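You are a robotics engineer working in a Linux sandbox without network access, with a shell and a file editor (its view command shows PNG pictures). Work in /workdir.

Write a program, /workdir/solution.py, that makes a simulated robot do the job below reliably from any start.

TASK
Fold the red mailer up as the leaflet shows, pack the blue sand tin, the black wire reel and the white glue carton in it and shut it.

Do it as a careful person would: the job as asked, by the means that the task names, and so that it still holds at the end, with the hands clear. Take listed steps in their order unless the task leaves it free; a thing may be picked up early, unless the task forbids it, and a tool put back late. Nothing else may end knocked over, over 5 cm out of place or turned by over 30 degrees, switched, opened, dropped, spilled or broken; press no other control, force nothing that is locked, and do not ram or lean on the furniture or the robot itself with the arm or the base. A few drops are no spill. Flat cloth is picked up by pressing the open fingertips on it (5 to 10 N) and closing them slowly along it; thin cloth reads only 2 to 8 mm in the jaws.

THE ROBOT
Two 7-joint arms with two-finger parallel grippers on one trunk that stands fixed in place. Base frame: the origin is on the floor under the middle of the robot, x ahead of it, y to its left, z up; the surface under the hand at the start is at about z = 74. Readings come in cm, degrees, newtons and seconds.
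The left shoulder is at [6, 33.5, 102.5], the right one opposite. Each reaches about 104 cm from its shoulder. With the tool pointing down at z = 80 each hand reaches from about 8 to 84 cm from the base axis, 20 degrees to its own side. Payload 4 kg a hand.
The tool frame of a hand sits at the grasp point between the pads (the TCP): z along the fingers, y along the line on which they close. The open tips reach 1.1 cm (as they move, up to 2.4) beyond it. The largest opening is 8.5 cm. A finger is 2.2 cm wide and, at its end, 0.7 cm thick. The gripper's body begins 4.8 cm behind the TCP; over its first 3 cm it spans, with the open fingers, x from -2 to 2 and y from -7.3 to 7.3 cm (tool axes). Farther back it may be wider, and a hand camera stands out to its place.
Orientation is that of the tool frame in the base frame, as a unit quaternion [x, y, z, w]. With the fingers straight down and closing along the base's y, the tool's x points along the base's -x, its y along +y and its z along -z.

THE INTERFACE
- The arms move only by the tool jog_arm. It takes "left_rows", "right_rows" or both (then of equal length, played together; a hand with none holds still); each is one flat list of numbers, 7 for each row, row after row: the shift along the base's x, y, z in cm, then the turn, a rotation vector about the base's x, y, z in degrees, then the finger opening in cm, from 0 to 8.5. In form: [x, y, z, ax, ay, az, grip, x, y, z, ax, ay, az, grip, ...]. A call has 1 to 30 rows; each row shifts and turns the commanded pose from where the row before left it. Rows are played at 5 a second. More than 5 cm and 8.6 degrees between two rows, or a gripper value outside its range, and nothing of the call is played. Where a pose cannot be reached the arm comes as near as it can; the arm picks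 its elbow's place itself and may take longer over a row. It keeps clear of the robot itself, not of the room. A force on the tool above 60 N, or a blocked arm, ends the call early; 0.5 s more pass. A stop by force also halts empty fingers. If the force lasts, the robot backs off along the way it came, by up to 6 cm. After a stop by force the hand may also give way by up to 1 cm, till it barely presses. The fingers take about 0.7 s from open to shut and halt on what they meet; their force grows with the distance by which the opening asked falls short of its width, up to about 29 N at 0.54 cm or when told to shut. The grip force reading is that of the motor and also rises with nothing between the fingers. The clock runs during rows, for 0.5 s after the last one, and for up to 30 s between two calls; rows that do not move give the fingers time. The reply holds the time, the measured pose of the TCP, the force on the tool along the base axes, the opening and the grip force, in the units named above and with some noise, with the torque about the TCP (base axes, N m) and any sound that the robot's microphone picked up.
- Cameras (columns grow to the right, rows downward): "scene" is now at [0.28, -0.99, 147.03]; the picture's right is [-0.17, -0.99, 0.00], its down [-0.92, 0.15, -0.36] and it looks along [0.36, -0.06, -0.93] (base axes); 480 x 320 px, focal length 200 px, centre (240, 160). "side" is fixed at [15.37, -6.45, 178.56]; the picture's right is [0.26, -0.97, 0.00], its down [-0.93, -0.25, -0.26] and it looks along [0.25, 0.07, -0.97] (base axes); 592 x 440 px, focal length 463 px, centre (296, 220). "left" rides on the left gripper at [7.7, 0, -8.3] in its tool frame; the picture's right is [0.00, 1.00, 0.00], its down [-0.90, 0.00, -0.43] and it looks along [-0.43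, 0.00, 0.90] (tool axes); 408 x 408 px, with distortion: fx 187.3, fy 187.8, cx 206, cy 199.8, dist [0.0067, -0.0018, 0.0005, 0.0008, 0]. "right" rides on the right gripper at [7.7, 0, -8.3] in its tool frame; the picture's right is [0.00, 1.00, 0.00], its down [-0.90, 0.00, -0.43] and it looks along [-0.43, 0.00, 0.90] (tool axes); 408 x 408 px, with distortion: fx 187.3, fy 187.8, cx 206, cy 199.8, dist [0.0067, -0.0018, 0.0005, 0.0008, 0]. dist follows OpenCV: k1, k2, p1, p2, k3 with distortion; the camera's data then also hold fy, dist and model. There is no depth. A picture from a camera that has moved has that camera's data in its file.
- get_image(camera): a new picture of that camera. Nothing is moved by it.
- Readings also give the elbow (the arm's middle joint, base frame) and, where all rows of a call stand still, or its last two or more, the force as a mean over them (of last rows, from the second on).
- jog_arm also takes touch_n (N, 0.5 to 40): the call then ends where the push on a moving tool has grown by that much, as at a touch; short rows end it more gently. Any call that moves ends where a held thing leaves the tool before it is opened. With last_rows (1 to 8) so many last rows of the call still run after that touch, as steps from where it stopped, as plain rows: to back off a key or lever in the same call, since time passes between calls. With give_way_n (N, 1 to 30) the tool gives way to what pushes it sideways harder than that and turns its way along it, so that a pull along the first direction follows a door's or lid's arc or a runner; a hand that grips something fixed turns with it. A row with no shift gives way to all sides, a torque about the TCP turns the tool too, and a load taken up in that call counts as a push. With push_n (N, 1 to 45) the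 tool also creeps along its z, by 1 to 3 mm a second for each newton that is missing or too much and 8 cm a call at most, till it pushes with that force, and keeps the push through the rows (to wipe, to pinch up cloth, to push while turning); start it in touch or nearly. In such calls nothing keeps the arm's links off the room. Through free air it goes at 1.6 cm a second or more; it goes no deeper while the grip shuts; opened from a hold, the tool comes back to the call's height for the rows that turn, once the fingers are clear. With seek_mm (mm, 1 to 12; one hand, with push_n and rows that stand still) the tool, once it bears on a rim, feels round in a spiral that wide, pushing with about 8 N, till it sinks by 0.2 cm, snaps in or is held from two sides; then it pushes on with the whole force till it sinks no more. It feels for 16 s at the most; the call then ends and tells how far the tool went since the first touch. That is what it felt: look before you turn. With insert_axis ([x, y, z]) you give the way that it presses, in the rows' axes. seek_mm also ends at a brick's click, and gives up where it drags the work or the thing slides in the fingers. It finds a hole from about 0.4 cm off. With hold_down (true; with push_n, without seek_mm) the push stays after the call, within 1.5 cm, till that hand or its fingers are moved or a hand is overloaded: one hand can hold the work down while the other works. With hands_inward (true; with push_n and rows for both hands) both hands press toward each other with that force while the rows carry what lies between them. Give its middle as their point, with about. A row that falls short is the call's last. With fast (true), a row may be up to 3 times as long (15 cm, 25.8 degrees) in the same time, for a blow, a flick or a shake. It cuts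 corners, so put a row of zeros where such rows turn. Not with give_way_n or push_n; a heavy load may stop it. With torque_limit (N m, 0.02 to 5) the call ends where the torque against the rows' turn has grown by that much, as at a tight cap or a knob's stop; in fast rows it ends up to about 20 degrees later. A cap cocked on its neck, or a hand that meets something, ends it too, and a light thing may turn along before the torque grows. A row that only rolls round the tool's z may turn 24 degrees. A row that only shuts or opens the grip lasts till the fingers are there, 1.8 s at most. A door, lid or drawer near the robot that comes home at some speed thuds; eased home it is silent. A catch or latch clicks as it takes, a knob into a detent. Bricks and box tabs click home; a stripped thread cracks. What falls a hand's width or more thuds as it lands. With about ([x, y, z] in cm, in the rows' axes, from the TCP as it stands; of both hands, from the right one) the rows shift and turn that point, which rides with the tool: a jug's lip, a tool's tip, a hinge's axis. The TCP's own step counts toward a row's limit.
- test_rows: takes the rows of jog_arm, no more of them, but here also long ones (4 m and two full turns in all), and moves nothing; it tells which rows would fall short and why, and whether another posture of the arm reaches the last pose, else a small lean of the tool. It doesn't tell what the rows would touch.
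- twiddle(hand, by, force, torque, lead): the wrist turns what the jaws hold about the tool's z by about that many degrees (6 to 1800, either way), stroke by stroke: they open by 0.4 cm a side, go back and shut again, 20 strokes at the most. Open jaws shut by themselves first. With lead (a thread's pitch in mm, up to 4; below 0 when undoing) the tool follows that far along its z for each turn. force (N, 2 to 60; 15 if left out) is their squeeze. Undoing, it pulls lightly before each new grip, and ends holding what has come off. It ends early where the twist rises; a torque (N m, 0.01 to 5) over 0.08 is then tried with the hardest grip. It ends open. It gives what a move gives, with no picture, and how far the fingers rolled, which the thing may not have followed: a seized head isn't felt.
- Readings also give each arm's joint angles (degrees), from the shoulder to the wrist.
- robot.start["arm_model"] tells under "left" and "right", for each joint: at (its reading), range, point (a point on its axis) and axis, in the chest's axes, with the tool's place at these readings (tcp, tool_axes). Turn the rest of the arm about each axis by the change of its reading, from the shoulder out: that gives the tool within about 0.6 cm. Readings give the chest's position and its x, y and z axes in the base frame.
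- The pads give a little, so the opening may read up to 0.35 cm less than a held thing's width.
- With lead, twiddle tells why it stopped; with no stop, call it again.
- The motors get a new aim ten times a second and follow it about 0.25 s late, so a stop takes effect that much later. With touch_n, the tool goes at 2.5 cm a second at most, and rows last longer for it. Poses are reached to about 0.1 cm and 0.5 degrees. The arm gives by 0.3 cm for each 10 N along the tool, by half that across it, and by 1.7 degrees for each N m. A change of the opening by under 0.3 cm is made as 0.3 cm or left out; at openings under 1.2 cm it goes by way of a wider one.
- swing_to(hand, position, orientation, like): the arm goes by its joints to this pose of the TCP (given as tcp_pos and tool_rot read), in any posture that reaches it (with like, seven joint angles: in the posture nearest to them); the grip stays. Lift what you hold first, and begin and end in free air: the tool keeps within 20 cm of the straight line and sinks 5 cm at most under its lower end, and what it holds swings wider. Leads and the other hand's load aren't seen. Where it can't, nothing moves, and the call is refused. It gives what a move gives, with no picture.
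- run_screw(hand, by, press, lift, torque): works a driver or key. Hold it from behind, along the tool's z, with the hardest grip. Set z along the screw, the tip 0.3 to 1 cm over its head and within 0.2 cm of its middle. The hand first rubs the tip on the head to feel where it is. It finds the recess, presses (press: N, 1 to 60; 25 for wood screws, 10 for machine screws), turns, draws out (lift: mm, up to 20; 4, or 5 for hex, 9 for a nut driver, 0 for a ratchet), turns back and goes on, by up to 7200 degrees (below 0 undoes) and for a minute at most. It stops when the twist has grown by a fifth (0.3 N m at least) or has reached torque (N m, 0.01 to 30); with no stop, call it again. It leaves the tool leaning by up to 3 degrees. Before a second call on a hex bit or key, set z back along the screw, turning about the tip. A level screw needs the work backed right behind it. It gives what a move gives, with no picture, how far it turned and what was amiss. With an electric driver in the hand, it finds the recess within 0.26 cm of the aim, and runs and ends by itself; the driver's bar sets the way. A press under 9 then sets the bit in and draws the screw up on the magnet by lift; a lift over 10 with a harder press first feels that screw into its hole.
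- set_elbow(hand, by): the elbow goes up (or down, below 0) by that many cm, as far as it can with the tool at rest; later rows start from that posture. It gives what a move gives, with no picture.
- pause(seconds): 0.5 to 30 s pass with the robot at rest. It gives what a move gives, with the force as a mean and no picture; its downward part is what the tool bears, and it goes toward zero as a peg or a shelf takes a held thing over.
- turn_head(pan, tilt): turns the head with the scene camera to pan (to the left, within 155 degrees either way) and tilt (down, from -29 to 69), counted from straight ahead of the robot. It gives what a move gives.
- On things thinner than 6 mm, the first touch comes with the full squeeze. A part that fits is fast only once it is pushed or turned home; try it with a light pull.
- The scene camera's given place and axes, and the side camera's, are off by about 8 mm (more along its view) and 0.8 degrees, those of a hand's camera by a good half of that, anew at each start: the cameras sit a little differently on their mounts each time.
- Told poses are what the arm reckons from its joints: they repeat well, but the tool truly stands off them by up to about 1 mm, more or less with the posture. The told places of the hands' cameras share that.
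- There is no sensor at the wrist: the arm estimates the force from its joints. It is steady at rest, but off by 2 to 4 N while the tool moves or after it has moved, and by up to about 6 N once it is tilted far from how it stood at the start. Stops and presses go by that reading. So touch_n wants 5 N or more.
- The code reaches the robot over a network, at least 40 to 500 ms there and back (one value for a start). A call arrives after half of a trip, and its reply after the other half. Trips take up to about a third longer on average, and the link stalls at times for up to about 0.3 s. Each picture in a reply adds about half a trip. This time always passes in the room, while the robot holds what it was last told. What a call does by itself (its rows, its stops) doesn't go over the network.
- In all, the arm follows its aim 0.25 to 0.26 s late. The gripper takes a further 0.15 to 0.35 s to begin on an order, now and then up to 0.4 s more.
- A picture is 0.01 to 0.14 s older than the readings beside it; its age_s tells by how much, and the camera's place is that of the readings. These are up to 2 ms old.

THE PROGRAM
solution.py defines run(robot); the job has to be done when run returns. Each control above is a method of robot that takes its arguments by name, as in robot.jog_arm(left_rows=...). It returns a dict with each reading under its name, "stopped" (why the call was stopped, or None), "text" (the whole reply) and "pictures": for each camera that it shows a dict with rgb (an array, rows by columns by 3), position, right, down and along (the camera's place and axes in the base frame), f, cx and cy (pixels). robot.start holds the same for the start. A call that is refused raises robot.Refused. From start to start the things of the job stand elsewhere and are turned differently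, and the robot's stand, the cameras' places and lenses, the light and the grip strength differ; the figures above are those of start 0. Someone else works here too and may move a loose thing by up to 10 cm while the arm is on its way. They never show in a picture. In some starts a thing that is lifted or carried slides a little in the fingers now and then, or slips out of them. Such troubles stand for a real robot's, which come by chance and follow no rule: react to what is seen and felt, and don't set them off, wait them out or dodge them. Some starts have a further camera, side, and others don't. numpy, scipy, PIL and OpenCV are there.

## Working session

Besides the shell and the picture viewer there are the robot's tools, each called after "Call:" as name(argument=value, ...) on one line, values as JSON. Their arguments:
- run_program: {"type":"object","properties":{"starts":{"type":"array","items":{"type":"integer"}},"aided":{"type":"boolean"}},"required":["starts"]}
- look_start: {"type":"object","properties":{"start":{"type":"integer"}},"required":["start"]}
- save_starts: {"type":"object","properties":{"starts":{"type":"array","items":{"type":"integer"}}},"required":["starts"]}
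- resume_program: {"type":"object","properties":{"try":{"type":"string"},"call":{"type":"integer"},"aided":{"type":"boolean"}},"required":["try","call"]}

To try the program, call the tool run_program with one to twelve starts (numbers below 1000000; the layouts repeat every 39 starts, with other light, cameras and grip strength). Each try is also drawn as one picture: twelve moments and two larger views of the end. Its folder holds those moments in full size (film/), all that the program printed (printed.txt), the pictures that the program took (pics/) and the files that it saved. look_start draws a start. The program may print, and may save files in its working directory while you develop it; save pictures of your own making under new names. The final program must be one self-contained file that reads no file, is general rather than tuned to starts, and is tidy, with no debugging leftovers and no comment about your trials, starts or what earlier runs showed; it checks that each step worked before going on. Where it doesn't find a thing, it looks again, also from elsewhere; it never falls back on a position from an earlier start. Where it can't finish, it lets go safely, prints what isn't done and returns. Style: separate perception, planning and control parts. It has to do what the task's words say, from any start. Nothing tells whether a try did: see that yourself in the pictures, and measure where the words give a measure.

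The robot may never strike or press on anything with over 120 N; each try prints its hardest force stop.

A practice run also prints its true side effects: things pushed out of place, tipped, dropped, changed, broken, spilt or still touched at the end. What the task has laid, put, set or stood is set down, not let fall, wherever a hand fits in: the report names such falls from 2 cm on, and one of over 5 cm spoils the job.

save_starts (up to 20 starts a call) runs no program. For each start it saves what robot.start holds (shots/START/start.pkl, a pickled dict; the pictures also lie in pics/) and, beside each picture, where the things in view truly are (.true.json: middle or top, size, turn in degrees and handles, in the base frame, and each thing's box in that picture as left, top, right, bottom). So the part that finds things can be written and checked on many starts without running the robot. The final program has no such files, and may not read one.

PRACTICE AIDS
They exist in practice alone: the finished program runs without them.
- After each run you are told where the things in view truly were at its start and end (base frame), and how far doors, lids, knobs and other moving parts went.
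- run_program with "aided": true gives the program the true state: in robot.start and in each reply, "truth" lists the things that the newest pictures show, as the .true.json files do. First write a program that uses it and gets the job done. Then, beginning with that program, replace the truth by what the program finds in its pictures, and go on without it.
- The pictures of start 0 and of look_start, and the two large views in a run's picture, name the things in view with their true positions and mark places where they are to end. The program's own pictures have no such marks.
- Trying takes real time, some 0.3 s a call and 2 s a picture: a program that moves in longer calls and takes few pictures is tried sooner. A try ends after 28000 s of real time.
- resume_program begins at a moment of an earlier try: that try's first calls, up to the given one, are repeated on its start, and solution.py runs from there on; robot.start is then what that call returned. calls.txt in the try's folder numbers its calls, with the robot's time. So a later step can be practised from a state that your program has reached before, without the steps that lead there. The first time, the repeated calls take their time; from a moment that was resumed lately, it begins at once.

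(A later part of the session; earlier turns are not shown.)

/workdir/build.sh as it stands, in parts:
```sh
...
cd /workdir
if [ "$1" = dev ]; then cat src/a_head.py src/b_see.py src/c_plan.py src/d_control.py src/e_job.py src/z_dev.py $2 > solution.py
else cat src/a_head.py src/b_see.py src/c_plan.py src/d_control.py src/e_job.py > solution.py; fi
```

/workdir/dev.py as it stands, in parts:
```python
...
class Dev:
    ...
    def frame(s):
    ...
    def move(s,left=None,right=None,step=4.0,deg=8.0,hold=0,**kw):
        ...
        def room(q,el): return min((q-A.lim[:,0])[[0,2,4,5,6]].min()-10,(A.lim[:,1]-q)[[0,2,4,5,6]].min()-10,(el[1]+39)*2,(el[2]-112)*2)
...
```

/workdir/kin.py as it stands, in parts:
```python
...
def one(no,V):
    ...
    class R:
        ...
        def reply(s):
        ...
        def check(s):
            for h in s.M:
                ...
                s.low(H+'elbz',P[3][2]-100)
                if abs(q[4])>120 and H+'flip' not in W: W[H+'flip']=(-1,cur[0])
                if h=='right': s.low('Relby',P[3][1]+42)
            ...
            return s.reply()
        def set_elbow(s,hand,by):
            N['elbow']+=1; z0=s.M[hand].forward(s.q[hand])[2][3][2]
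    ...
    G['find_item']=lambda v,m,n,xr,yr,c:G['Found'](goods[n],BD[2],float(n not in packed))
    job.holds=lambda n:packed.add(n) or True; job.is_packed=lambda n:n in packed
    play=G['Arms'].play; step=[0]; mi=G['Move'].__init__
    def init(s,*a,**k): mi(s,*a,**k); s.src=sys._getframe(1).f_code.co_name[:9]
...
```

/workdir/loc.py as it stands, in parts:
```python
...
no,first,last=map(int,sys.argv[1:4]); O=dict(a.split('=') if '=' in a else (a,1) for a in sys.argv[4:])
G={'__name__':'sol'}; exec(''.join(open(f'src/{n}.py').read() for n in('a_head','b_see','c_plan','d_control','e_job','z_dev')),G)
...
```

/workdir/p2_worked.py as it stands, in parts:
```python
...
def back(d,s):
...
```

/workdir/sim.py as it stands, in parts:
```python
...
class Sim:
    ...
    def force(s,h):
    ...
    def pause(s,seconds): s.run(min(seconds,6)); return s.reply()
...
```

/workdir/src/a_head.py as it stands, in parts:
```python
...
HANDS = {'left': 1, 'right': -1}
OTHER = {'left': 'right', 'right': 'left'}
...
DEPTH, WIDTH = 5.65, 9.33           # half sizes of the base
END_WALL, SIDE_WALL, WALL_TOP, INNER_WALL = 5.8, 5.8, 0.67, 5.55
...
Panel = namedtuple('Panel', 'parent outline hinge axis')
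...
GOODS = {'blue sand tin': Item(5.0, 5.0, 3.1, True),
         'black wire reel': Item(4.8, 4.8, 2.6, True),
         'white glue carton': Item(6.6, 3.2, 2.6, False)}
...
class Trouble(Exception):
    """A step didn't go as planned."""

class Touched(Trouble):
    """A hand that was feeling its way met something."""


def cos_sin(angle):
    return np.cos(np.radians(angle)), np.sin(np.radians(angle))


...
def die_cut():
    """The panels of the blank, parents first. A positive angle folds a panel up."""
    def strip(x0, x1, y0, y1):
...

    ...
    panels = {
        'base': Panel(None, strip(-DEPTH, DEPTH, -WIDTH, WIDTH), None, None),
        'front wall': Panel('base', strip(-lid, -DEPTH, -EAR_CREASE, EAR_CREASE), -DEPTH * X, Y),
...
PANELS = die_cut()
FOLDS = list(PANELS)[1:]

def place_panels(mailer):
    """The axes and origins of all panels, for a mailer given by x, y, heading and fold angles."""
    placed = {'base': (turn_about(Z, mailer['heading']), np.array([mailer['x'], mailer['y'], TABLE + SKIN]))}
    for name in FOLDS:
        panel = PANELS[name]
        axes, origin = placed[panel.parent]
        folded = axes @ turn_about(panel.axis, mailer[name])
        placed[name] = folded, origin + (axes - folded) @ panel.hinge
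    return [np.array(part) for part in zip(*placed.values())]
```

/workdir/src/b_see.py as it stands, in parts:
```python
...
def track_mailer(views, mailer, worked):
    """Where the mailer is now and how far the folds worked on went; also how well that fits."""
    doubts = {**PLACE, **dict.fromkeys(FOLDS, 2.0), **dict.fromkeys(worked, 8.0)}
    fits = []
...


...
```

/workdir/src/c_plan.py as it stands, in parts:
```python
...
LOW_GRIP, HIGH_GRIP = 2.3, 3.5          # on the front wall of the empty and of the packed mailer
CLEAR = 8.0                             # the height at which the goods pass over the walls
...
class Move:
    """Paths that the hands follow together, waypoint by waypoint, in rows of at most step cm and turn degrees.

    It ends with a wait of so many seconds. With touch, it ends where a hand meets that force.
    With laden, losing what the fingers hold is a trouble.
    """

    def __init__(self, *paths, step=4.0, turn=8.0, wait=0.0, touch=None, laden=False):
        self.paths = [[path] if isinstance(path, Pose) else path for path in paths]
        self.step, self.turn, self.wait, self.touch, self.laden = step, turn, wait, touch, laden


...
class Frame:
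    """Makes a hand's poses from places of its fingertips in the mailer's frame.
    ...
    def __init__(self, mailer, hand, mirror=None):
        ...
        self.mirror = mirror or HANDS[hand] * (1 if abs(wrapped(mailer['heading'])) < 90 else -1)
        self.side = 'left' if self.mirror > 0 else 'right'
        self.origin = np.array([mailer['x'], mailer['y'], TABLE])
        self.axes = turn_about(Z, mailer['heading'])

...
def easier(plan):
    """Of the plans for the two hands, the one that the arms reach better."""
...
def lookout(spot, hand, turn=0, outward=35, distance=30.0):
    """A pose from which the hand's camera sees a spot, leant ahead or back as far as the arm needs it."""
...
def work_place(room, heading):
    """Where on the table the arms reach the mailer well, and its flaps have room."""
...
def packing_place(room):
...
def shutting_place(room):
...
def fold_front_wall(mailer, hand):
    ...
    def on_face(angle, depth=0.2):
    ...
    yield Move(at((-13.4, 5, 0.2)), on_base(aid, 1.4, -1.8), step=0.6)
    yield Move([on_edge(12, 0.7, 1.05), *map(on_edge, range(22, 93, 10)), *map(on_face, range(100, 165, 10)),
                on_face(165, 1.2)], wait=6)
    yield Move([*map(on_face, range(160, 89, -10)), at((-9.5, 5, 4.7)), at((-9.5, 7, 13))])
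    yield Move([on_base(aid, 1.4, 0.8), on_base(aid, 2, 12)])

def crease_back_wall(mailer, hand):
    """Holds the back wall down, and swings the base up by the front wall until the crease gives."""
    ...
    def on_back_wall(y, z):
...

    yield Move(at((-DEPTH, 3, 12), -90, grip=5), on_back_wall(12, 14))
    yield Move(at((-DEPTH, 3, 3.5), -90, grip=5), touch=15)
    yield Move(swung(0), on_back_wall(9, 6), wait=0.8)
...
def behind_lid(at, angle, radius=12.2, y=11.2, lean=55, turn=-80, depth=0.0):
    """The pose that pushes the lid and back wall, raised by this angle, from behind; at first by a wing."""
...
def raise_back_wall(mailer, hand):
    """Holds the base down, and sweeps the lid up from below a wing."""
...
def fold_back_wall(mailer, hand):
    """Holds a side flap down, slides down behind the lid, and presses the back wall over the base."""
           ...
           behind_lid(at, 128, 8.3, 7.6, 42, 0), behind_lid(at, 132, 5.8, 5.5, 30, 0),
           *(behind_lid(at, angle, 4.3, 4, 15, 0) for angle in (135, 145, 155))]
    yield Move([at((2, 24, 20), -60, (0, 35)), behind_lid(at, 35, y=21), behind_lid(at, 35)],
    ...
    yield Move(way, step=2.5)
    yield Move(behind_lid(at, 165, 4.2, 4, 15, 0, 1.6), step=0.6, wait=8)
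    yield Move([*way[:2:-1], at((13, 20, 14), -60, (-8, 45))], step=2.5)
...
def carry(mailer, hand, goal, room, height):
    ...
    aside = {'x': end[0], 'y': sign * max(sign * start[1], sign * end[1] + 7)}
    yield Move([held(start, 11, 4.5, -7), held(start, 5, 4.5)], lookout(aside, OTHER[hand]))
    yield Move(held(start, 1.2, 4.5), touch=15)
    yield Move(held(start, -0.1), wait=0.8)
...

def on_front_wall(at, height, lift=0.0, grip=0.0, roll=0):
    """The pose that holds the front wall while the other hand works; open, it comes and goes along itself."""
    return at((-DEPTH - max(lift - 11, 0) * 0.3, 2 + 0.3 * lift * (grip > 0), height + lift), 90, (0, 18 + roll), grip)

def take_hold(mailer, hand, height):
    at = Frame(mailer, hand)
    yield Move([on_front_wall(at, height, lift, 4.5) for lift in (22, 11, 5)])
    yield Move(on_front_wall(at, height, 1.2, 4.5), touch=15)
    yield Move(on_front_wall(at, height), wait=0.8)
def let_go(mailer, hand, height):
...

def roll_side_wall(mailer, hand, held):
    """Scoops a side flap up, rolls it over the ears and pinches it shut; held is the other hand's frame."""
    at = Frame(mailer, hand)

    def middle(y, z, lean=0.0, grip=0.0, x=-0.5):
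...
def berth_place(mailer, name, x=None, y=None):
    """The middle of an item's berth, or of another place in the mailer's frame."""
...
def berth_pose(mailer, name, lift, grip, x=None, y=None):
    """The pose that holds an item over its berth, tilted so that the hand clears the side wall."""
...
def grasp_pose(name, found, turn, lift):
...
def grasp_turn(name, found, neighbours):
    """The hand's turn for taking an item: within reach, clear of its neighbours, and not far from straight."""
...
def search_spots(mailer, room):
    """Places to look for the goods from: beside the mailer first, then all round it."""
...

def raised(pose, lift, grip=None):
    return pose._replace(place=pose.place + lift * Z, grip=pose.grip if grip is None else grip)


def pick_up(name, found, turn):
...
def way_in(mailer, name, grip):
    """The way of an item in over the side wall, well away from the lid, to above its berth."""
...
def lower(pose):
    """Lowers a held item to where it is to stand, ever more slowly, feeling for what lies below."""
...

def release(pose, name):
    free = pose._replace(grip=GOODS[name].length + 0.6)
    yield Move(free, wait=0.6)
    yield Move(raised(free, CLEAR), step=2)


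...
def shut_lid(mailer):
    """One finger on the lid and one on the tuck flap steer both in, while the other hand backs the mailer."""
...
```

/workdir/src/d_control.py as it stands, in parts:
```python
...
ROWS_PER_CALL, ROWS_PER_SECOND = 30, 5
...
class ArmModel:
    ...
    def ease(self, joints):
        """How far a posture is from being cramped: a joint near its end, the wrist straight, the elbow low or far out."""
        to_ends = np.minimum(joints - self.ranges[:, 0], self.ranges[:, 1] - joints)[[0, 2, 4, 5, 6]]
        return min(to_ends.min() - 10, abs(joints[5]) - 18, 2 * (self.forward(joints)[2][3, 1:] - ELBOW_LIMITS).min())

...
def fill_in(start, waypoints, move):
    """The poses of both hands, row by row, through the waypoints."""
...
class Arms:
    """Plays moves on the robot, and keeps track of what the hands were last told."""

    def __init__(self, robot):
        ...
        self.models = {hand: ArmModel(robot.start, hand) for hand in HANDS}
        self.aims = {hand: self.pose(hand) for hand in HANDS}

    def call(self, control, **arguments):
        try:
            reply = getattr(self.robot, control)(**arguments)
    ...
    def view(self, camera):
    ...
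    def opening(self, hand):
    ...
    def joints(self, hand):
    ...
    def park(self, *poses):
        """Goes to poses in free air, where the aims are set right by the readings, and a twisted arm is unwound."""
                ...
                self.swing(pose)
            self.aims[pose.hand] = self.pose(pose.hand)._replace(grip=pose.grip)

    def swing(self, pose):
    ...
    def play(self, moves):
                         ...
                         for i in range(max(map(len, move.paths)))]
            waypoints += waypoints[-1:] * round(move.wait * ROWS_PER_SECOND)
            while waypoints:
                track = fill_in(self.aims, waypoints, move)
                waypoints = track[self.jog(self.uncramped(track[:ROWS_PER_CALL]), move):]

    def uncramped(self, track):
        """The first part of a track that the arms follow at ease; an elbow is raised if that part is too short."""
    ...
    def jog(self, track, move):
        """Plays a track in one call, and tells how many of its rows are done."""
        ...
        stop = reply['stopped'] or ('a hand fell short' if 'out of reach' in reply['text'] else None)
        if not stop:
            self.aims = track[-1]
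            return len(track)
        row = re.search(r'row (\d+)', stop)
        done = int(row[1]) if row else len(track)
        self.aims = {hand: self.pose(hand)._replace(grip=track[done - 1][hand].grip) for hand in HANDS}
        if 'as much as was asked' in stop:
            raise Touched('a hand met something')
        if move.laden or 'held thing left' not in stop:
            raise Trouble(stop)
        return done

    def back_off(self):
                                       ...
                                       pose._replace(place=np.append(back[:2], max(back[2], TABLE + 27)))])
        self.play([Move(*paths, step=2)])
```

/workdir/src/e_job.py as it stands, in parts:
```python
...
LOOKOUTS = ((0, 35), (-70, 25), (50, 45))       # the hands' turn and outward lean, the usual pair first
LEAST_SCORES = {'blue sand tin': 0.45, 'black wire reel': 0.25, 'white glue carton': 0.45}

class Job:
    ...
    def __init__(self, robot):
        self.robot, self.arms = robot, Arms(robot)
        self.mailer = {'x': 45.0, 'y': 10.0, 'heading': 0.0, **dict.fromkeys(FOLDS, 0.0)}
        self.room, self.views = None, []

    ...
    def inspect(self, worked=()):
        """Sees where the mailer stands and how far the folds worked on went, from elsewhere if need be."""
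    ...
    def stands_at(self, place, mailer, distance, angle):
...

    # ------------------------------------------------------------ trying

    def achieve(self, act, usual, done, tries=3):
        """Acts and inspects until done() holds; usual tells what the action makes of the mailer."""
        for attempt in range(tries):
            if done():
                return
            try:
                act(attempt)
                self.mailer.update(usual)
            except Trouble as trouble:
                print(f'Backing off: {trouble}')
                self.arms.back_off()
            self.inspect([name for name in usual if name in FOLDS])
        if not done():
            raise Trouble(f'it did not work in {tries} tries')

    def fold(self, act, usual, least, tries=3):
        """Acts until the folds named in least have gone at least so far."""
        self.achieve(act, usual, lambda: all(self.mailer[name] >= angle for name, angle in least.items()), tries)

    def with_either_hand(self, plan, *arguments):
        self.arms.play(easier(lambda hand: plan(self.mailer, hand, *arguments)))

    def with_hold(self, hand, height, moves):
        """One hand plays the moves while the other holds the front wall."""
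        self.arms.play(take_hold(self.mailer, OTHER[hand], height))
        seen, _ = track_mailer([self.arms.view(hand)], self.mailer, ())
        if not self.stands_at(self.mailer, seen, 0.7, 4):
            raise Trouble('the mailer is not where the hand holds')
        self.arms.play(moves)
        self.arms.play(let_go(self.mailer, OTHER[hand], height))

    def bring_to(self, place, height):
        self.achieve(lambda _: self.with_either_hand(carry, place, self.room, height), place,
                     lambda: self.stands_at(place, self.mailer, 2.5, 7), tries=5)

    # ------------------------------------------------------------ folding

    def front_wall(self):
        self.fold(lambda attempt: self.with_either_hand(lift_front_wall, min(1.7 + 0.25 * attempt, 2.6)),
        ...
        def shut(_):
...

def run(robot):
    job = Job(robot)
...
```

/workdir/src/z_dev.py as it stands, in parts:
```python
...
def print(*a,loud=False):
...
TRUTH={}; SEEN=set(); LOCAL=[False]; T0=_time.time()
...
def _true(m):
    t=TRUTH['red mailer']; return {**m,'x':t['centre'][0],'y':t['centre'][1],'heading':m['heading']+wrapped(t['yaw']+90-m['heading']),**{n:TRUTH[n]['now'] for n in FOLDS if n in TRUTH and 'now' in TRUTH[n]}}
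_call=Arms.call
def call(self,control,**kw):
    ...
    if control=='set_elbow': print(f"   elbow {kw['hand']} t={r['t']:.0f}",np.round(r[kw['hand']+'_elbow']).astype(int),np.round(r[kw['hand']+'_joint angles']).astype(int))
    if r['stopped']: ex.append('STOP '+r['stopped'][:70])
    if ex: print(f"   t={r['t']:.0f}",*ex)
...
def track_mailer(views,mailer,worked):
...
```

View /workdir/v/a.png

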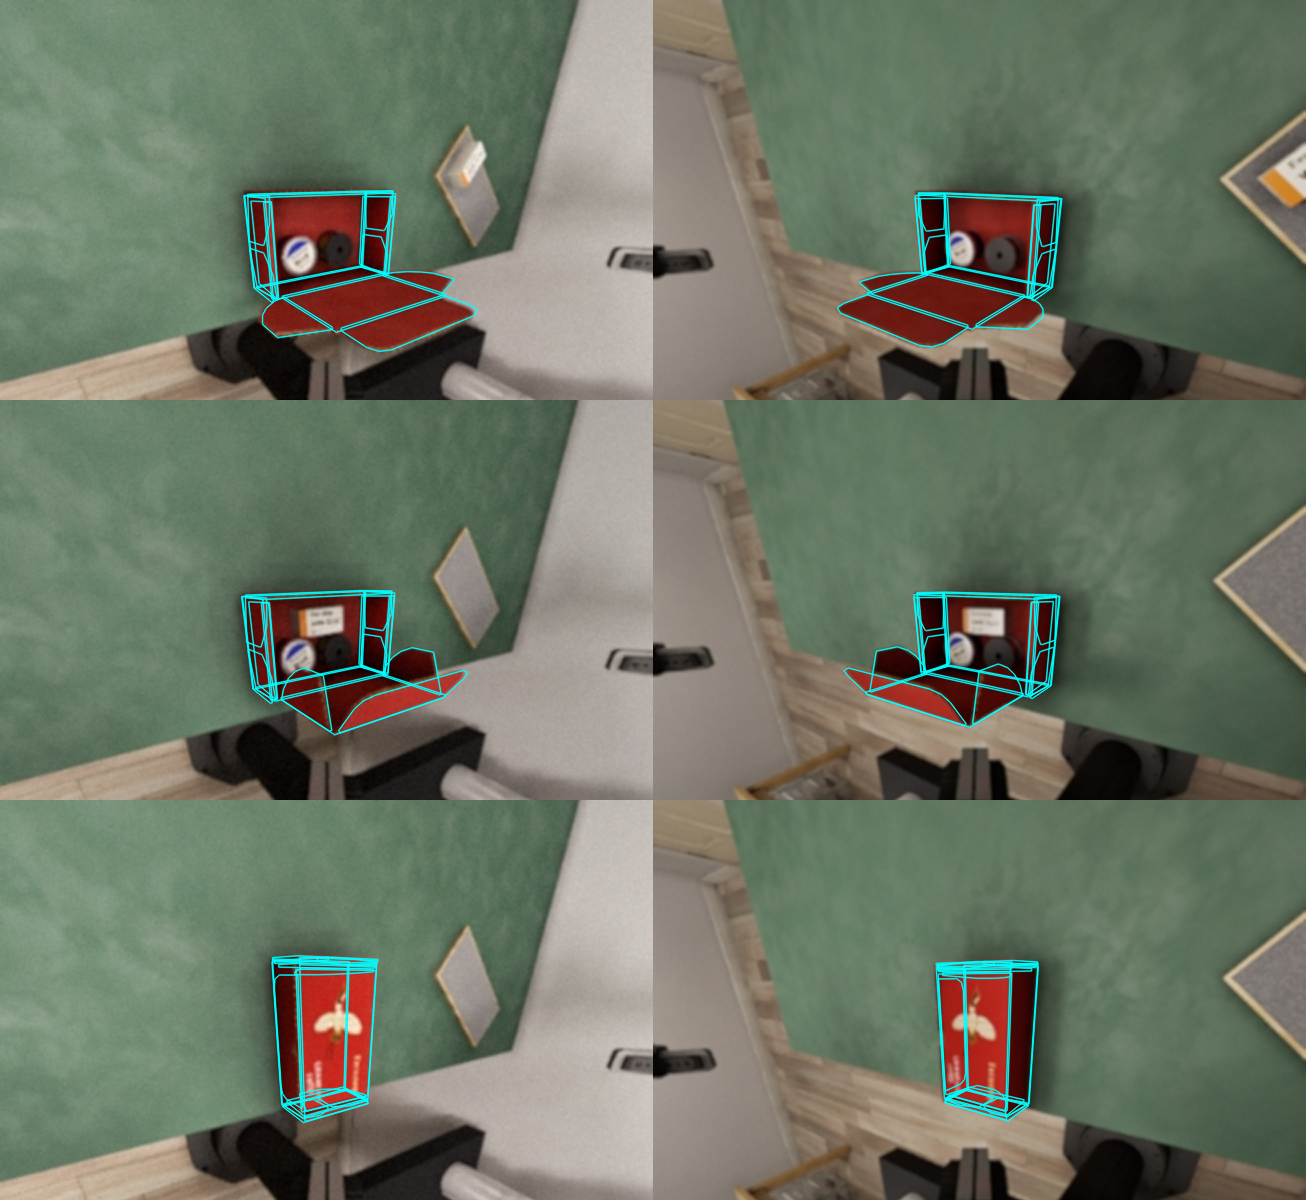

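```bash
cd /workdir; python3 - <<'E'
def edit(f,*pairs):
    s=open(f).read()
    for a,b in pairs:
        assert s.count(a)==1,(f,a,s.count(a)); s=s.replace(a,b)
    open(f,'w').write(s)
edit('src/a_head.py',
('''class Touched(Trouble):
    """A hand that was feeling its way met something."""
''','''class Touched(Trouble):
    """A hand that was feeling its way met something."""


class Slipped(Trouble):
    """What the fingers should hold isn't in them."""
'''),
('''    """The panels of the blank, parents first. A positive angle folds a panel up."""''','''    """The panels of the blank, parents first. A positive angle folds a panel up, or rocks the base back."""'''),
("Panel(None, strip(-DEPTH, DEPTH, -WIDTH, WIDTH), None, None)","Panel('table', strip(-DEPTH, DEPTH, -WIDTH, WIDTH), DEPTH * X, Y)"),
("FOLDS = list(PANELS)[1:]","FOLDS = list(PANELS)"),
("placed = {'base': (turn_about","placed = {'table': (turn_about"),
('''    for name in FOLDS:
        panel = PANELS[name]
''','''    for name, panel in PANELS.items():
'''),
("zip(*placed.values())]","zip(*(placed[name] for name in PANELS))]"))
edit('src/b_see.py',
("**dict.fromkeys(FOLDS, 2.0), **dict","**dict.fromkeys(FOLDS, 2.0), 'base': 0.1, **dict"))
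edit('src/c_plan.py',
('''    It ends with a wait of so many seconds. With touch, it ends where a hand meets that force.
    With laden, losing what the fingers hold is a trouble.
''','''    It ends with a wait of so many seconds. With touch, meeting that force is a trouble; with laden, losing
    what the fingers hold is one. With press, the hand goes no further than where it bears that force.
'''),
("touch=None, laden=False):","touch=None, laden=False, press=None):"),
("self.step, self.turn, self.wait, self.touch, self.laden = step, turn, wait, touch, laden","self.step, self.turn, self.wait = step, turn, wait\n        self.touch, self.laden, self.press = touch, laden, press"),
('''*map(on_face, range(100, 165, 10)),
                on_face(165, 1.2)], wait=6)
    yield Move([*map(on_face, range(160, 89, -10)),''','''*map(on_face, range(100, 151, 10))])
    yield Move([on_face(160), on_face(165, 1.3)], step=0.4, press=30, wait=6)
    yield Move([*map(on_face, range(150, 89, -10)),'''),
('''(135, 145, 155))]''','''(135, 142, 150))]'''),
("Move(behind_lid(at, 165, 4.2, 4, 15, 0, 1.6), step=0.6, wait=8)","Move([behind_lid(at, 158, 4.2, 4, 15, 0), behind_lid(at, 165, 4.2, 4, 15, 0, 1.4)], step=0.4, press=30, wait=8)"),
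('''def crease_back_wall(mailer, hand):''','''def front_wall_middle(mailer):
    """Where open fingers come down to have the front wall between them, however it leans."""
    return -DEPTH - 0.7 * END_WALL * cos_sin(mailer['front wall'])[0]


def crease_back_wall(mailer, hand):'''),
('''    yield Move(at((-DEPTH, 3, 12), -90, grip=5), on_back_wall(12, 14))
    yield Move(at((-DEPTH, 3, 3.5), -90, grip=5), touch=15)''','''    yield Move(at((front_wall_middle(mailer), 3, 12), -90, grip=5), on_back_wall(12, 14))
    yield Move(at((front_wall_middle(mailer), 3, 3.5), -90, grip=5), touch=15)'''),
('''    yield Move([held(start, 11, 4.5, -7), held(start, 5, 4.5)], lookout(aside, OTHER[hand]))
    yield Move(held(start, 1.2, 4.5), touch=15)''','''    wall = front_wall_middle(mailer)
    yield Move([held(start, 11, 4.5, -7), held(start, 5, 4.5, wall)], lookout(aside, OTHER[hand]))
    yield Move(held(start, 1.2, 4.5, wall), touch=15)'''),
('''def on_front_wall(at, height, lift=0.0, grip=0.0, roll=0):''','''def on_front_wall(at, height, lift=0.0, grip=0.0, roll=0, x=-DEPTH):'''),
("at((-DEPTH - max(lift - 11, 0) * 0.3,","at((x - max(lift - 11, 0) * 0.3,"),
('''    at = Frame(mailer, hand)
    yield Move([on_front_wall(at, height, lift, 4.5) for lift in (22, 11, 5)])
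    yield Move(on_front_wall(at, height, 1.2, 4.5), touch=15)''','''    at, wall = Frame(mailer, hand), front_wall_middle(mailer)
    yield Move([on_front_wall(at, height, lift, 4.5, x=wall) for lift in (22, 11, 5)])
    yield Move(on_front_wall(at, height, 1.2, 4.5, x=wall), touch=15)'''),
('''def raised(pose, lift, grip=None):
    return pose._replace(place=pose.place + lift * Z, grip=pose.grip if grip is None else grip)
''','''def raised(pose, lift):
    return pose._replace(place=pose.place + lift * Z)


def hover_poses(name, found, turn):
    """Two poses over an item, so far apart that their pictures tell how high it stands."""
    pose = grasp_pose(name, found, turn, 11)
    return [pose._replace(place=pose.place + shift * pose.axes[:, 1]) for shift in (-5, 5)]
'''))
edit('src/d_control.py',
('''a joint near its end, the wrist straight, the elbow low or far out."""''','''a joint near its end, or the elbow low or far out."""'''),
("abs(joints[5]) - 18, ",""),
('''    """Plays moves on the robot, and keeps track of what the hands were last told."""''','''    """Plays moves on the robot, and keeps track of what the hands were told since they were last parked."""'''),
('''        self.aims = {hand: self.pose(hand) for hand in HANDS}

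''','''        self.aims = {hand: self.pose(hand) for hand in HANDS}
        self.trail = [self.aims]

'''),
('''            self.aims[pose.hand] = self.pose(pose.hand)._replace(grip=pose.grip)
''','''            self.aims = {**self.aims, pose.hand: self.pose(pose.hand)._replace(grip=pose.grip)}
        self.trail = [self.aims]
'''),
("        self.aims[pose.hand] = self.pose(pose.hand)\n","        self.aims = {**self.aims, pose.hand: self.pose(pose.hand)}\n"),
('''            waypoints += waypoints[-1:] * round(move.wait * ROWS_PER_SECOND)
            while waypoints:
                track = fill_in(self.aims, waypoints, move)
                waypoints = track[self.jog(self.uncramped(track[:ROWS_PER_CALL]), move):]
''','''            (self.press if move.press else self.follow)(waypoints, move)

    def follow(self, waypoints, move):
        waypoints = waypoints + waypoints[-1:] * round(move.wait * ROWS_PER_SECOND)
        while waypoints:
            track = fill_in(self.aims, waypoints, move)
            waypoints = track[self.jog(self.uncramped(track[:ROWS_PER_CALL]), move):]

    def press(self, waypoints, move):
        """Goes on row by row for as long as the force stays under the move's limit."""
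        for row in fill_in(self.aims, waypoints, move):
            if np.linalg.norm(self.readings[f'{move.paths[0][0].hand}_contact_force']) < move.press:
                self.jog([row], move)
        self.call('pause', seconds=move.wait)
'''),
('''        if not stop:
            self.aims = track[-1]
            return len(track)
        row = re.search(r'row (\\d+)', stop)
        done = int(row[1]) if row else len(track)
''','''        row = re.search(r'row (\\d+)', stop or '')
        done = int(row[1]) if row else len(track)
        self.trail += track[:done]
        if not stop:
            self.aims = track[-1]
            return done
'''),
('''        if move.laden or 'held thing left' not in stop:
            raise Trouble(stop)
        return done
''','''        if 'held thing left' not in stop:
            raise Trouble(stop)
        if move.laden:
            raise Slipped('the fingers lost their hold')
        return done

    def retrace(self):
        """Goes back the way that the hands came, from the row nearest to where they stand."""
        def gap(row):
            return sum(np.linalg.norm(row[hand].place - self.aims[hand].place) for hand in HANDS)

        way = self.trail[::-1]
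        while len(way) > 1 and gap(way[1]) <= gap(way[0]):
            way.pop(0)
        self.play([Move(*([row[hand] for row in way] for hand in HANDS))])
'''),
('''        self.play([Move(*paths, step=2)])
''','''        self.play([Move(*paths, step=2)])

    def recover(self, trouble):
        """Gets the hands clear: back along their way if they can, else straight up."""
        ways = [self.back_off] if isinstance(trouble, Slipped) else [self.retrace, self.back_off]
        for way in ways:
            with suppress(Trouble):
                return way()
'''))
s=open('src/e_job.py').read()
i=s.index("    # ------------------------------------------------------------ trying"); j=s.index("def run(robot)")
s=s[:i]+'''    # ------------------------------------------------------------ trying

    def achieve(self, act, usual, done, place=None, tries=3):
        """Acts, with the mailer at a place, and inspects until done() holds; usual is what the action makes of it."""
        for attempt in range(tries):
            if done():
                return
            if place:
                self.bring_to(place)
            try:
                act(attempt)
                self.mailer.update(usual)
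            except Trouble as trouble:
                print(f'Backing off: {trouble}')
                self.arms.recover(trouble)
            self.inspect([name for name in usual if name in FOLDS])
        if not done():
            raise Trouble(f'it did not work in {tries} tries')

    def fold(self, act, usual, least, place=None, tries=3):
        """Acts until the folds named in least have gone at least so far."""
        self.achieve(act, usual, lambda: all(self.mailer[name] >= least[name] for name in least), place, tries)

    def with_either_hand(self, plan, *arguments):
        self.arms.play(easier(lambda hand: plan(self.mailer, hand, *arguments)))

    def with_hold(self, hand, plan):
        """One hand follows the plan while the other holds the front wall."""
        self.arms.play(take_hold(self.mailer, OTHER[hand], self.grip_height))
        seen, _ = track_mailer([self.arms.view(hand)], self.mailer, ())
        if not self.stands_at(self.mailer, seen, 0.7, 4):
            raise Trouble('the mailer is not where the hand holds')
        self.arms.play(plan(self.mailer, hand))
        self.arms.play(let_go(self.mailer, OTHER[hand], self.grip_height))

    def bring_to(self, place):
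        self.achieve(lambda _: self.with_either_hand(carry, place, self.room, self.grip_height),
                     {**place, 'front wall': 88}, lambda: self.stands_at(place, self.mailer, 2.5, 7), tries=5)

    # ------------------------------------------------------------ folding

    def front_wall(self):
        self.fold(lambda attempt: self.with_either_hand(lift_front_wall, min(1.7 + 0.25 * attempt, 2.6)),
                  {'front wall': 24}, {'front wall': 14}, tries=7)
        self.fold(lambda _: self.with_either_hand(fold_front_wall),
                  {'front wall': 95, 'left front ear': -44, 'right front ear': -44}, {'front wall': 84})

    def back_wall(self):
        place = work_place(self.room, 0)
        self.fold(lambda _: self.with_either_hand(crease_back_wall),
                  {'base': 0, 'back wall': 29, 'front wall': 85}, {'back wall': 20}, place, tries=5)
        self.fold(lambda _: self.arms.play(raise_back_wall(self.mailer, 'left')),
                  {'base': 0, 'back wall': 48}, {'back wall': 40}, place)
        self.fold(lambda _: self.arms.play(fold_back_wall(self.mailer, 'left')),
                  {'back wall': 98, 'front wall': 80, 'left back ear': -42, 'right back ear': -42},
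                  {'back wall': 87}, place, tries=4)

    def ears(self, hand):
        ears = [f'{SIDE_FACING[hand]} {end} ear' for end in ('front', 'back')]
        self.fold(lambda _: self.with_hold(hand, fold_ears), {'back wall': 88, **dict.fromkeys(ears, 86)},
                  dict.fromkeys(ears, 60), work_place(self.room, 180))

    def side_wall(self, hand):
        side, clicks = SIDE_FACING[hand], self.arms.clicks

        def stands():
            return self.mailer[f'{side} outer wall'] > 80

        def roll(attempt):
            self.with_hold(hand, partial(seat_side_wall, x=2.5 * (-1) ** attempt) if stands() else roll_side_wall)

        self.achieve(roll, {f'{side} {name}': 90 for name in ('outer wall', 'wall top', 'inner wall')},
                     lambda: stands() and self.arms.clicks >= clicks + 2, work_place(self.room, 180), tries=4)

    def tuck_flap(self):
        self.fold(lambda _: self.with_hold('left', fold_tuck_flap), {'tuck flap': 55}, {'tuck flap': 40},
                  work_place(self.room, 180))

    def wing(self, hand):
        wing = f'{SIDE_FACING[hand]} lid wing'
        self.fold(lambda _: self.with_hold(hand, fold_wing), {wing: 91}, {wing: 80}, work_place(self.room, 180))

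    def lid(self):
        flaps = ('tuck flap', 'left lid wing', 'right lid wing')
        self.fold(lambda _: self.arms.play(shut_lid(self.mailer)), {'lid': 91, **dict.fromkeys(flaps, 89)},
                  {'lid': 85, **dict.fromkeys(flaps, 75)}, shutting_place(self.room))

    # ------------------------------------------------------------ packing

    def views_from(self, poses):
        views = []
        for pose in poses:
            self.arms.park(pose)
            views.append(self.arms.view(pose.hand))
        return views

    def find_goods(self, name):
        """Looks from one place after another till the item shows; tells also where its neighbours are."""
        for spot in search_spots(self.mailer, self.room):
            views = self.views_from(lookout(spot, 'right', outward=lean, distance=27) for lean in (-20, 0))
            region = (self.room.near - 1, self.room.far), (spot['y'] - 26, spot['y'] + 22)
            finds = {item: find_item(views, self.mailer, item, *region, 0.2) for item in GOODS}
            finds = {item: found for item, found in finds.items() if found.score > LEAST_SCORE}
            if name in finds:
                yield finds.pop(name), [found.place for found in finds.values()]

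    def hover_over(self, name):
        """Brings the open hand over an item and sees it from there; returns its place and the hand's turn."""
        for found, neighbours in self.find_goods(name):
            for _ in range(3):
                views = self.views_from(hover_poses(name, found, grasp_turn(name, found, neighbours)))
                x, y, _ = found.place
                found = find_item(views, self.mailer, name, (x - 12, x + 12), (y - 12, y + 12), 0.1)
                if found.score < LEAST_SCORE:
                    break
                if np.hypot(*(found.place[:2] - (x, y))) < 1.5:
                    return found, grasp_turn(name, found, neighbours)
        raise Trouble(f'the {name} is not found')

    def transfer(self, name):
        """Takes an item into its berth, and lets go on the floor or at a touch just short of it."""
        found, turn = self.hover_over(name)
        self.arms.play(pick_up(name, found, turn))
        self.arms.play([Move(way_in(self.mailer, name, self.arms.aims['right'].grip), step=3, laden=True)])
        if abs(self.arms.opening('right') - GOODS[name].length + 0.08) > 0.3:
            raise Slipped(f'the {name} is not in the hand')
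        berth = berth_pose(self.mailer, name, 0, self.arms.aims['right'].grip)
        try:
            self.arms.play(lower(berth))
        except Touched:
            if self.arms.aims['right'].place[2] > berth.place[2] + 1.7:
                raise
        self.arms.play(release(self.mailer, name, self.arms.aims['right']))

    def is_packed(self, name):
        x, y, _ = berth_place(self.mailer, name)
        return find_item(self.views, self.mailer, name, (x - 2, x + 2), (y - 2, y + 2), 0.15).score > LEAST_SCORE / 2

    def pack(self, name):
        self.grip_height = HIGH_GRIP
        self.achieve(lambda _: self.transfer(name), {}, lambda: self.is_packed(name), packing_place(self.room), tries=6)


'''+s[j:]
open('src/e_job.py','w').write(s)
edit('src/e_job.py',
("LEAST_SCORES = {'blue sand tin': 0.45, 'black wire reel': 0.25, 'white glue carton': 0.45}","LEAST_SCORE = 0.42                              # of an item that is taken as found\nSIDE_FACING = OTHER                             # the mailer's side next to each hand once it is turned round"),
("self.room, self.views = None, []","self.room, self.views, self.grip_height = None, [], LOW_GRIP"),
("        self.robot, self.arms = robot, Arms(robot)\n","        self.robot, self.arms = robot, Arms(robot)\n"))
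edit('src/c_plan.py',
('''def release(pose, name):
    free = pose._replace(grip=GOODS[name].length + 0.6)
    yield Move(free, wait=0.6)
    yield Move(raised(free, CLEAR), step=2)
''','''def release(mailer, name, pose):
    free = pose._replace(grip=GOODS[name].length + 0.6)
    yield Move(free, wait=0.6)
    yield Move([raised(free, 4), *way_in(mailer, name, free.grip)[::-1]], step=3)
'''),
("        self.side = 'left' if self.mirror > 0 else 'right'\n",""),
('''def roll_side_wall(mailer, hand, held):
    """Scoops a side flap up, rolls it over the ears and pinches it shut; held is the other hand's frame."""
    at = Frame(mailer, hand)
''','''def roll_side_wall(mailer, hand):
    """Scoops a side flap up, which the holding hand raises a little, rolls it over the ears and pinches it shut."""
    at, held = Frame(mailer, hand), Frame(mailer, OTHER[hand])
'''))
edit('src/z_dev.py',
("    if r['stopped']: ex.append","    if control=='jog_arm' and 'out of reach' in r['text']: ex+=[l[:260] for l in r['text'].split('\\n') if 'out of reach' in l]\n    if control=='swing_to': ex.append('swing '+kw['hand'])\n    if r['stopped']: ex.append"),
("if n in TRUTH and 'now' in TRUTH[n]}}","if n in TRUTH and 'now' in TRUTH[n]},**({'base':0} if LOCAL[0] else {})}"))
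s=open('kin.py').read()
s=s.replace("    job.holds=lambda n:packed.add(n) or True; job.is_packed=lambda n:n in packed\n","    tr=job.transfer; job.transfer=lambda n:(tr(n),packed.add(n)); job.is_packed=lambda n:n in packed; op=G['Arms'].opening; G['Arms'].opening=lambda s,h:op(s,h)+.42*(op(s,h)>4.2)\n")
s=s.replace("        def set_elbow(s,hand,by):","        def pause(s,seconds): return s.reply()\n        def set_elbow(s,hand,by):").replace("if abs(q[4])>120 and","if abs(q[4])>150 and")
open('kin.py','w').write(s)
E
export OMP_NUM_THREADS=1; (python3 loc.py 38 0 13 > /tmp/lo/38.txt 2>&1 &) ; python3 kin.py 38 31 34 9 26 2>&1 | cut -c1-300; sleep 20; grep -v -e elbow /tmp/lo/38.txt | cut -c1-150 | tail -50; for n in 22 8; do tail -4 /tmp/lo/$n.txt | cut -c1-150; done
```

```text
31 (33,9,-4) E20 el8 sw2 Rnear-0.8@9:pick_up1 Rq2-1.9@9:park0 Rmast-8.6@1:lift_fron3
38 (55,11,6) E40 el5 sw2
 9 (36,6,-11) E26 el7 sw2 Rnear-1.5@9:pick_up1 Rq2-0.6@9:park0 Rmast-4.0@1:lift_fron3
34 (63,10,-26) E51 el7 sw2 Rfar-0.2@7:park0
26 (35,17,5) E19 el5 sw2 Rnear-1.0@9:pick_up1 Rq2-1.3@9:park0
[13] shut the lid t=612
 see2 t=629 (49.0,18.3,270) q=1.00 
 see2 t=660 (48.9,18.1,270) q=1.00 lid=91 tf=88
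real 79 sim 660 fmax 35
   elbow left t=681 [ 25  19 137] [ 38  34   2  71  18  90 -38]
 see2 t=707 (49.1,14.1,270) q=1.00 lid=50 tf=57
STOPPED it did not work in 3 tries
real 85 sim 707 fmax 60
```

```bash
cd /workdir; cat build.sh; wc -l src/*.py; cat src/a_head.py
```

```text
#!/bin/sh
# build.sh          -> final program;  build.sh dev [extra.py] -> with hooks
cd /workdir
if [ "$1" = dev ]; then cat src/a_head.py src/b_see.py src/c_plan.py src/d_control.py src/e_job.py src/z_dev.py $2 > solution.py
else cat src/a_head.py src/b_see.py src/c_plan.py src/d_control.py src/e_job.py > solution.py; fi
  119 src/a_head.py
  296 src/b_see.py
  517 src/c_plan.py
  216 src/d_control.py
  219 src/e_job.py
  112 src/z_dev.py
 1479 total
"""Folds the red mailer up, packs the tin, the reel and the carton in it, and shuts it.

The parts: the things (shapes and frames), perception (pictures to places and fold angles),
planning (places to paths), control (paths to rows), and the job (steps, checks and repeats).
Lengths are in cm, angles in degrees, forces in N.
"""
import re
from collections import namedtuple
from contextlib import suppress
from functools import partial

import cv2
import numpy as np
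from scipy.spatial.transform import Rotation

# ======================================================================================
# The things
# ======================================================================================

X, Y, Z = np.eye(3)
HANDS = {'left': 1, 'right': -1}
OTHER = {'left': 'right', 'right': 'left'}
TABLE = 74.0

# The mailer's die-cut, in its own frame: origin under the middle of the base, x toward the lid.
CARD = 0.28
SKIN = CARD / 2
DEPTH, WIDTH = 5.65, 9.33           # half sizes of the base
END_WALL, SIDE_WALL, WALL_TOP, INNER_WALL = 5.8, 5.8, 0.67, 5.55
EAR_CREASE, WING_CREASE = 9.0, 8.21
LID, TUCK = 10.96, 5.08
RIM = SKIN + END_WALL               # height of the lid's crease when the walls stand
FLAP_REACH = 22.3                   # of the flat side flaps, from the middle of the base
LID_REACH = 28.6                    # of the flat lid with its tuck flap

Panel = namedtuple('Panel', 'parent outline hinge axis')
Item = namedtuple('Item', 'length width height round')
GOODS = {'blue sand tin': Item(5.0, 5.0, 3.1, True),
         'black wire reel': Item(4.8, 4.8, 2.6, True),
         'white glue carton': Item(6.6, 3.2, 2.6, False)}
BOARD = 1.0                         # thickness of the board that the goods come on


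class Trouble(Exception):
    """A step didn't go as planned."""


class Touched(Trouble):
    """A hand that was feeling its way met something."""


class Slipped(Trouble):
    """What the fingers should hold isn't in them."""


def cos_sin(angle):
    return np.cos(np.radians(angle)), np.sin(np.radians(angle))


def turn_about(axis, angle=1.0):
    """The rotation matrix for a turn about an axis, or for a rotation vector."""
    return cv2.Rodrigues(np.radians(angle) * np.asarray(axis, float))[0]


def turn_between(start, goal):
    """The rotation vector that takes one orientation to another."""
    return Rotation.from_matrix(goal @ start.T).as_rotvec(degrees=True)


def wrapped(angle):
    return (angle + 180) % 360 - 180


def die_cut():
    """The panels of the blank, parents first. A positive angle folds a panel up, or rocks the base back."""
    def strip(x0, x1, y0, y1):
        return np.array([(x0, y0), (x1, y0), (x1, y1), (x0, y1)])

    lid = DEPTH + END_WALL
    tuck = lid + LID
    top = WIDTH + SIDE_WALL
    inner = top + WALL_TOP
    ear = np.array([(5.98, 9.0), (11.27, 9.0), (11.27, 11.8), (9.7, 14.15), (5.98, 14.15)])
    wing = np.array([(11.8, 8.21), (12.4, 9.7), (13.7, 11.3), (15.2, 12.4), (16.8, 13.1), (20.1, 13.1),
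                     (21.75, 8.21)])
    half_tuck = np.array([(0, 7.65), (3.6, 7.65), (4.65, 7.2), (TUCK, 6.1)]) + (tuck, 0)
    inner_wall = np.array([(-5.3, 0), (5.3, 0), (5.05, INNER_WALL), (-5.05, INNER_WALL)]) + (0, inner)
    panels = {
        'base': Panel('table', strip(-DEPTH, DEPTH, -WIDTH, WIDTH), DEPTH * X, Y),
        'front wall': Panel('base', strip(-lid, -DEPTH, -EAR_CREASE, EAR_CREASE), -DEPTH * X, Y),
        'back wall': Panel('base', strip(DEPTH, lid, -EAR_CREASE, EAR_CREASE), DEPTH * X, -Y),
        'lid': Panel('back wall', strip(lid, tuck, -WING_CREASE, WING_CREASE), lid * X, -Y),
        'tuck flap': Panel('lid', np.vstack([half_tuck, half_tuck[::-1] * (1, -1)]), tuck * X, -Y)}
    for side, sign in HANDS.items():
        for name, parent, outline, crease in (
                ('front ear', 'front wall', ear * (-1, 1), EAR_CREASE),
                ('back ear', 'back wall', ear, EAR_CREASE),
                ('lid wing', 'lid', wing, WING_CREASE),
                ('outer wall', 'base', strip(-DEPTH, DEPTH, WIDTH, top), WIDTH),
                ('wall top', f'{side} outer wall', strip(-5.3, 5.3, top, inner), top),
                ('inner wall', f'{side} wall top', inner_wall, inner)):
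            panels[f'{side} {name}'] = Panel(parent, outline * (1, sign), crease * sign * Y, sign * X)
    return panels


PANELS = die_cut()
FOLDS = list(PANELS)


def place_panels(mailer):
    """The axes and origins of all panels, for a mailer given by x, y, heading and fold angles."""
    placed = {'table': (turn_about(Z, mailer['heading']), np.array([mailer['x'], mailer['y'], TABLE + SKIN]))}
    for name, panel in PANELS.items():
        axes, origin = placed[panel.parent]
        folded = axes @ turn_about(panel.axis, mailer[name])
        placed[name] = folded, origin + (axes - folded) @ panel.hinge
    return [np.array(part) for part in zip(*(placed[name] for name in PANELS))]
```

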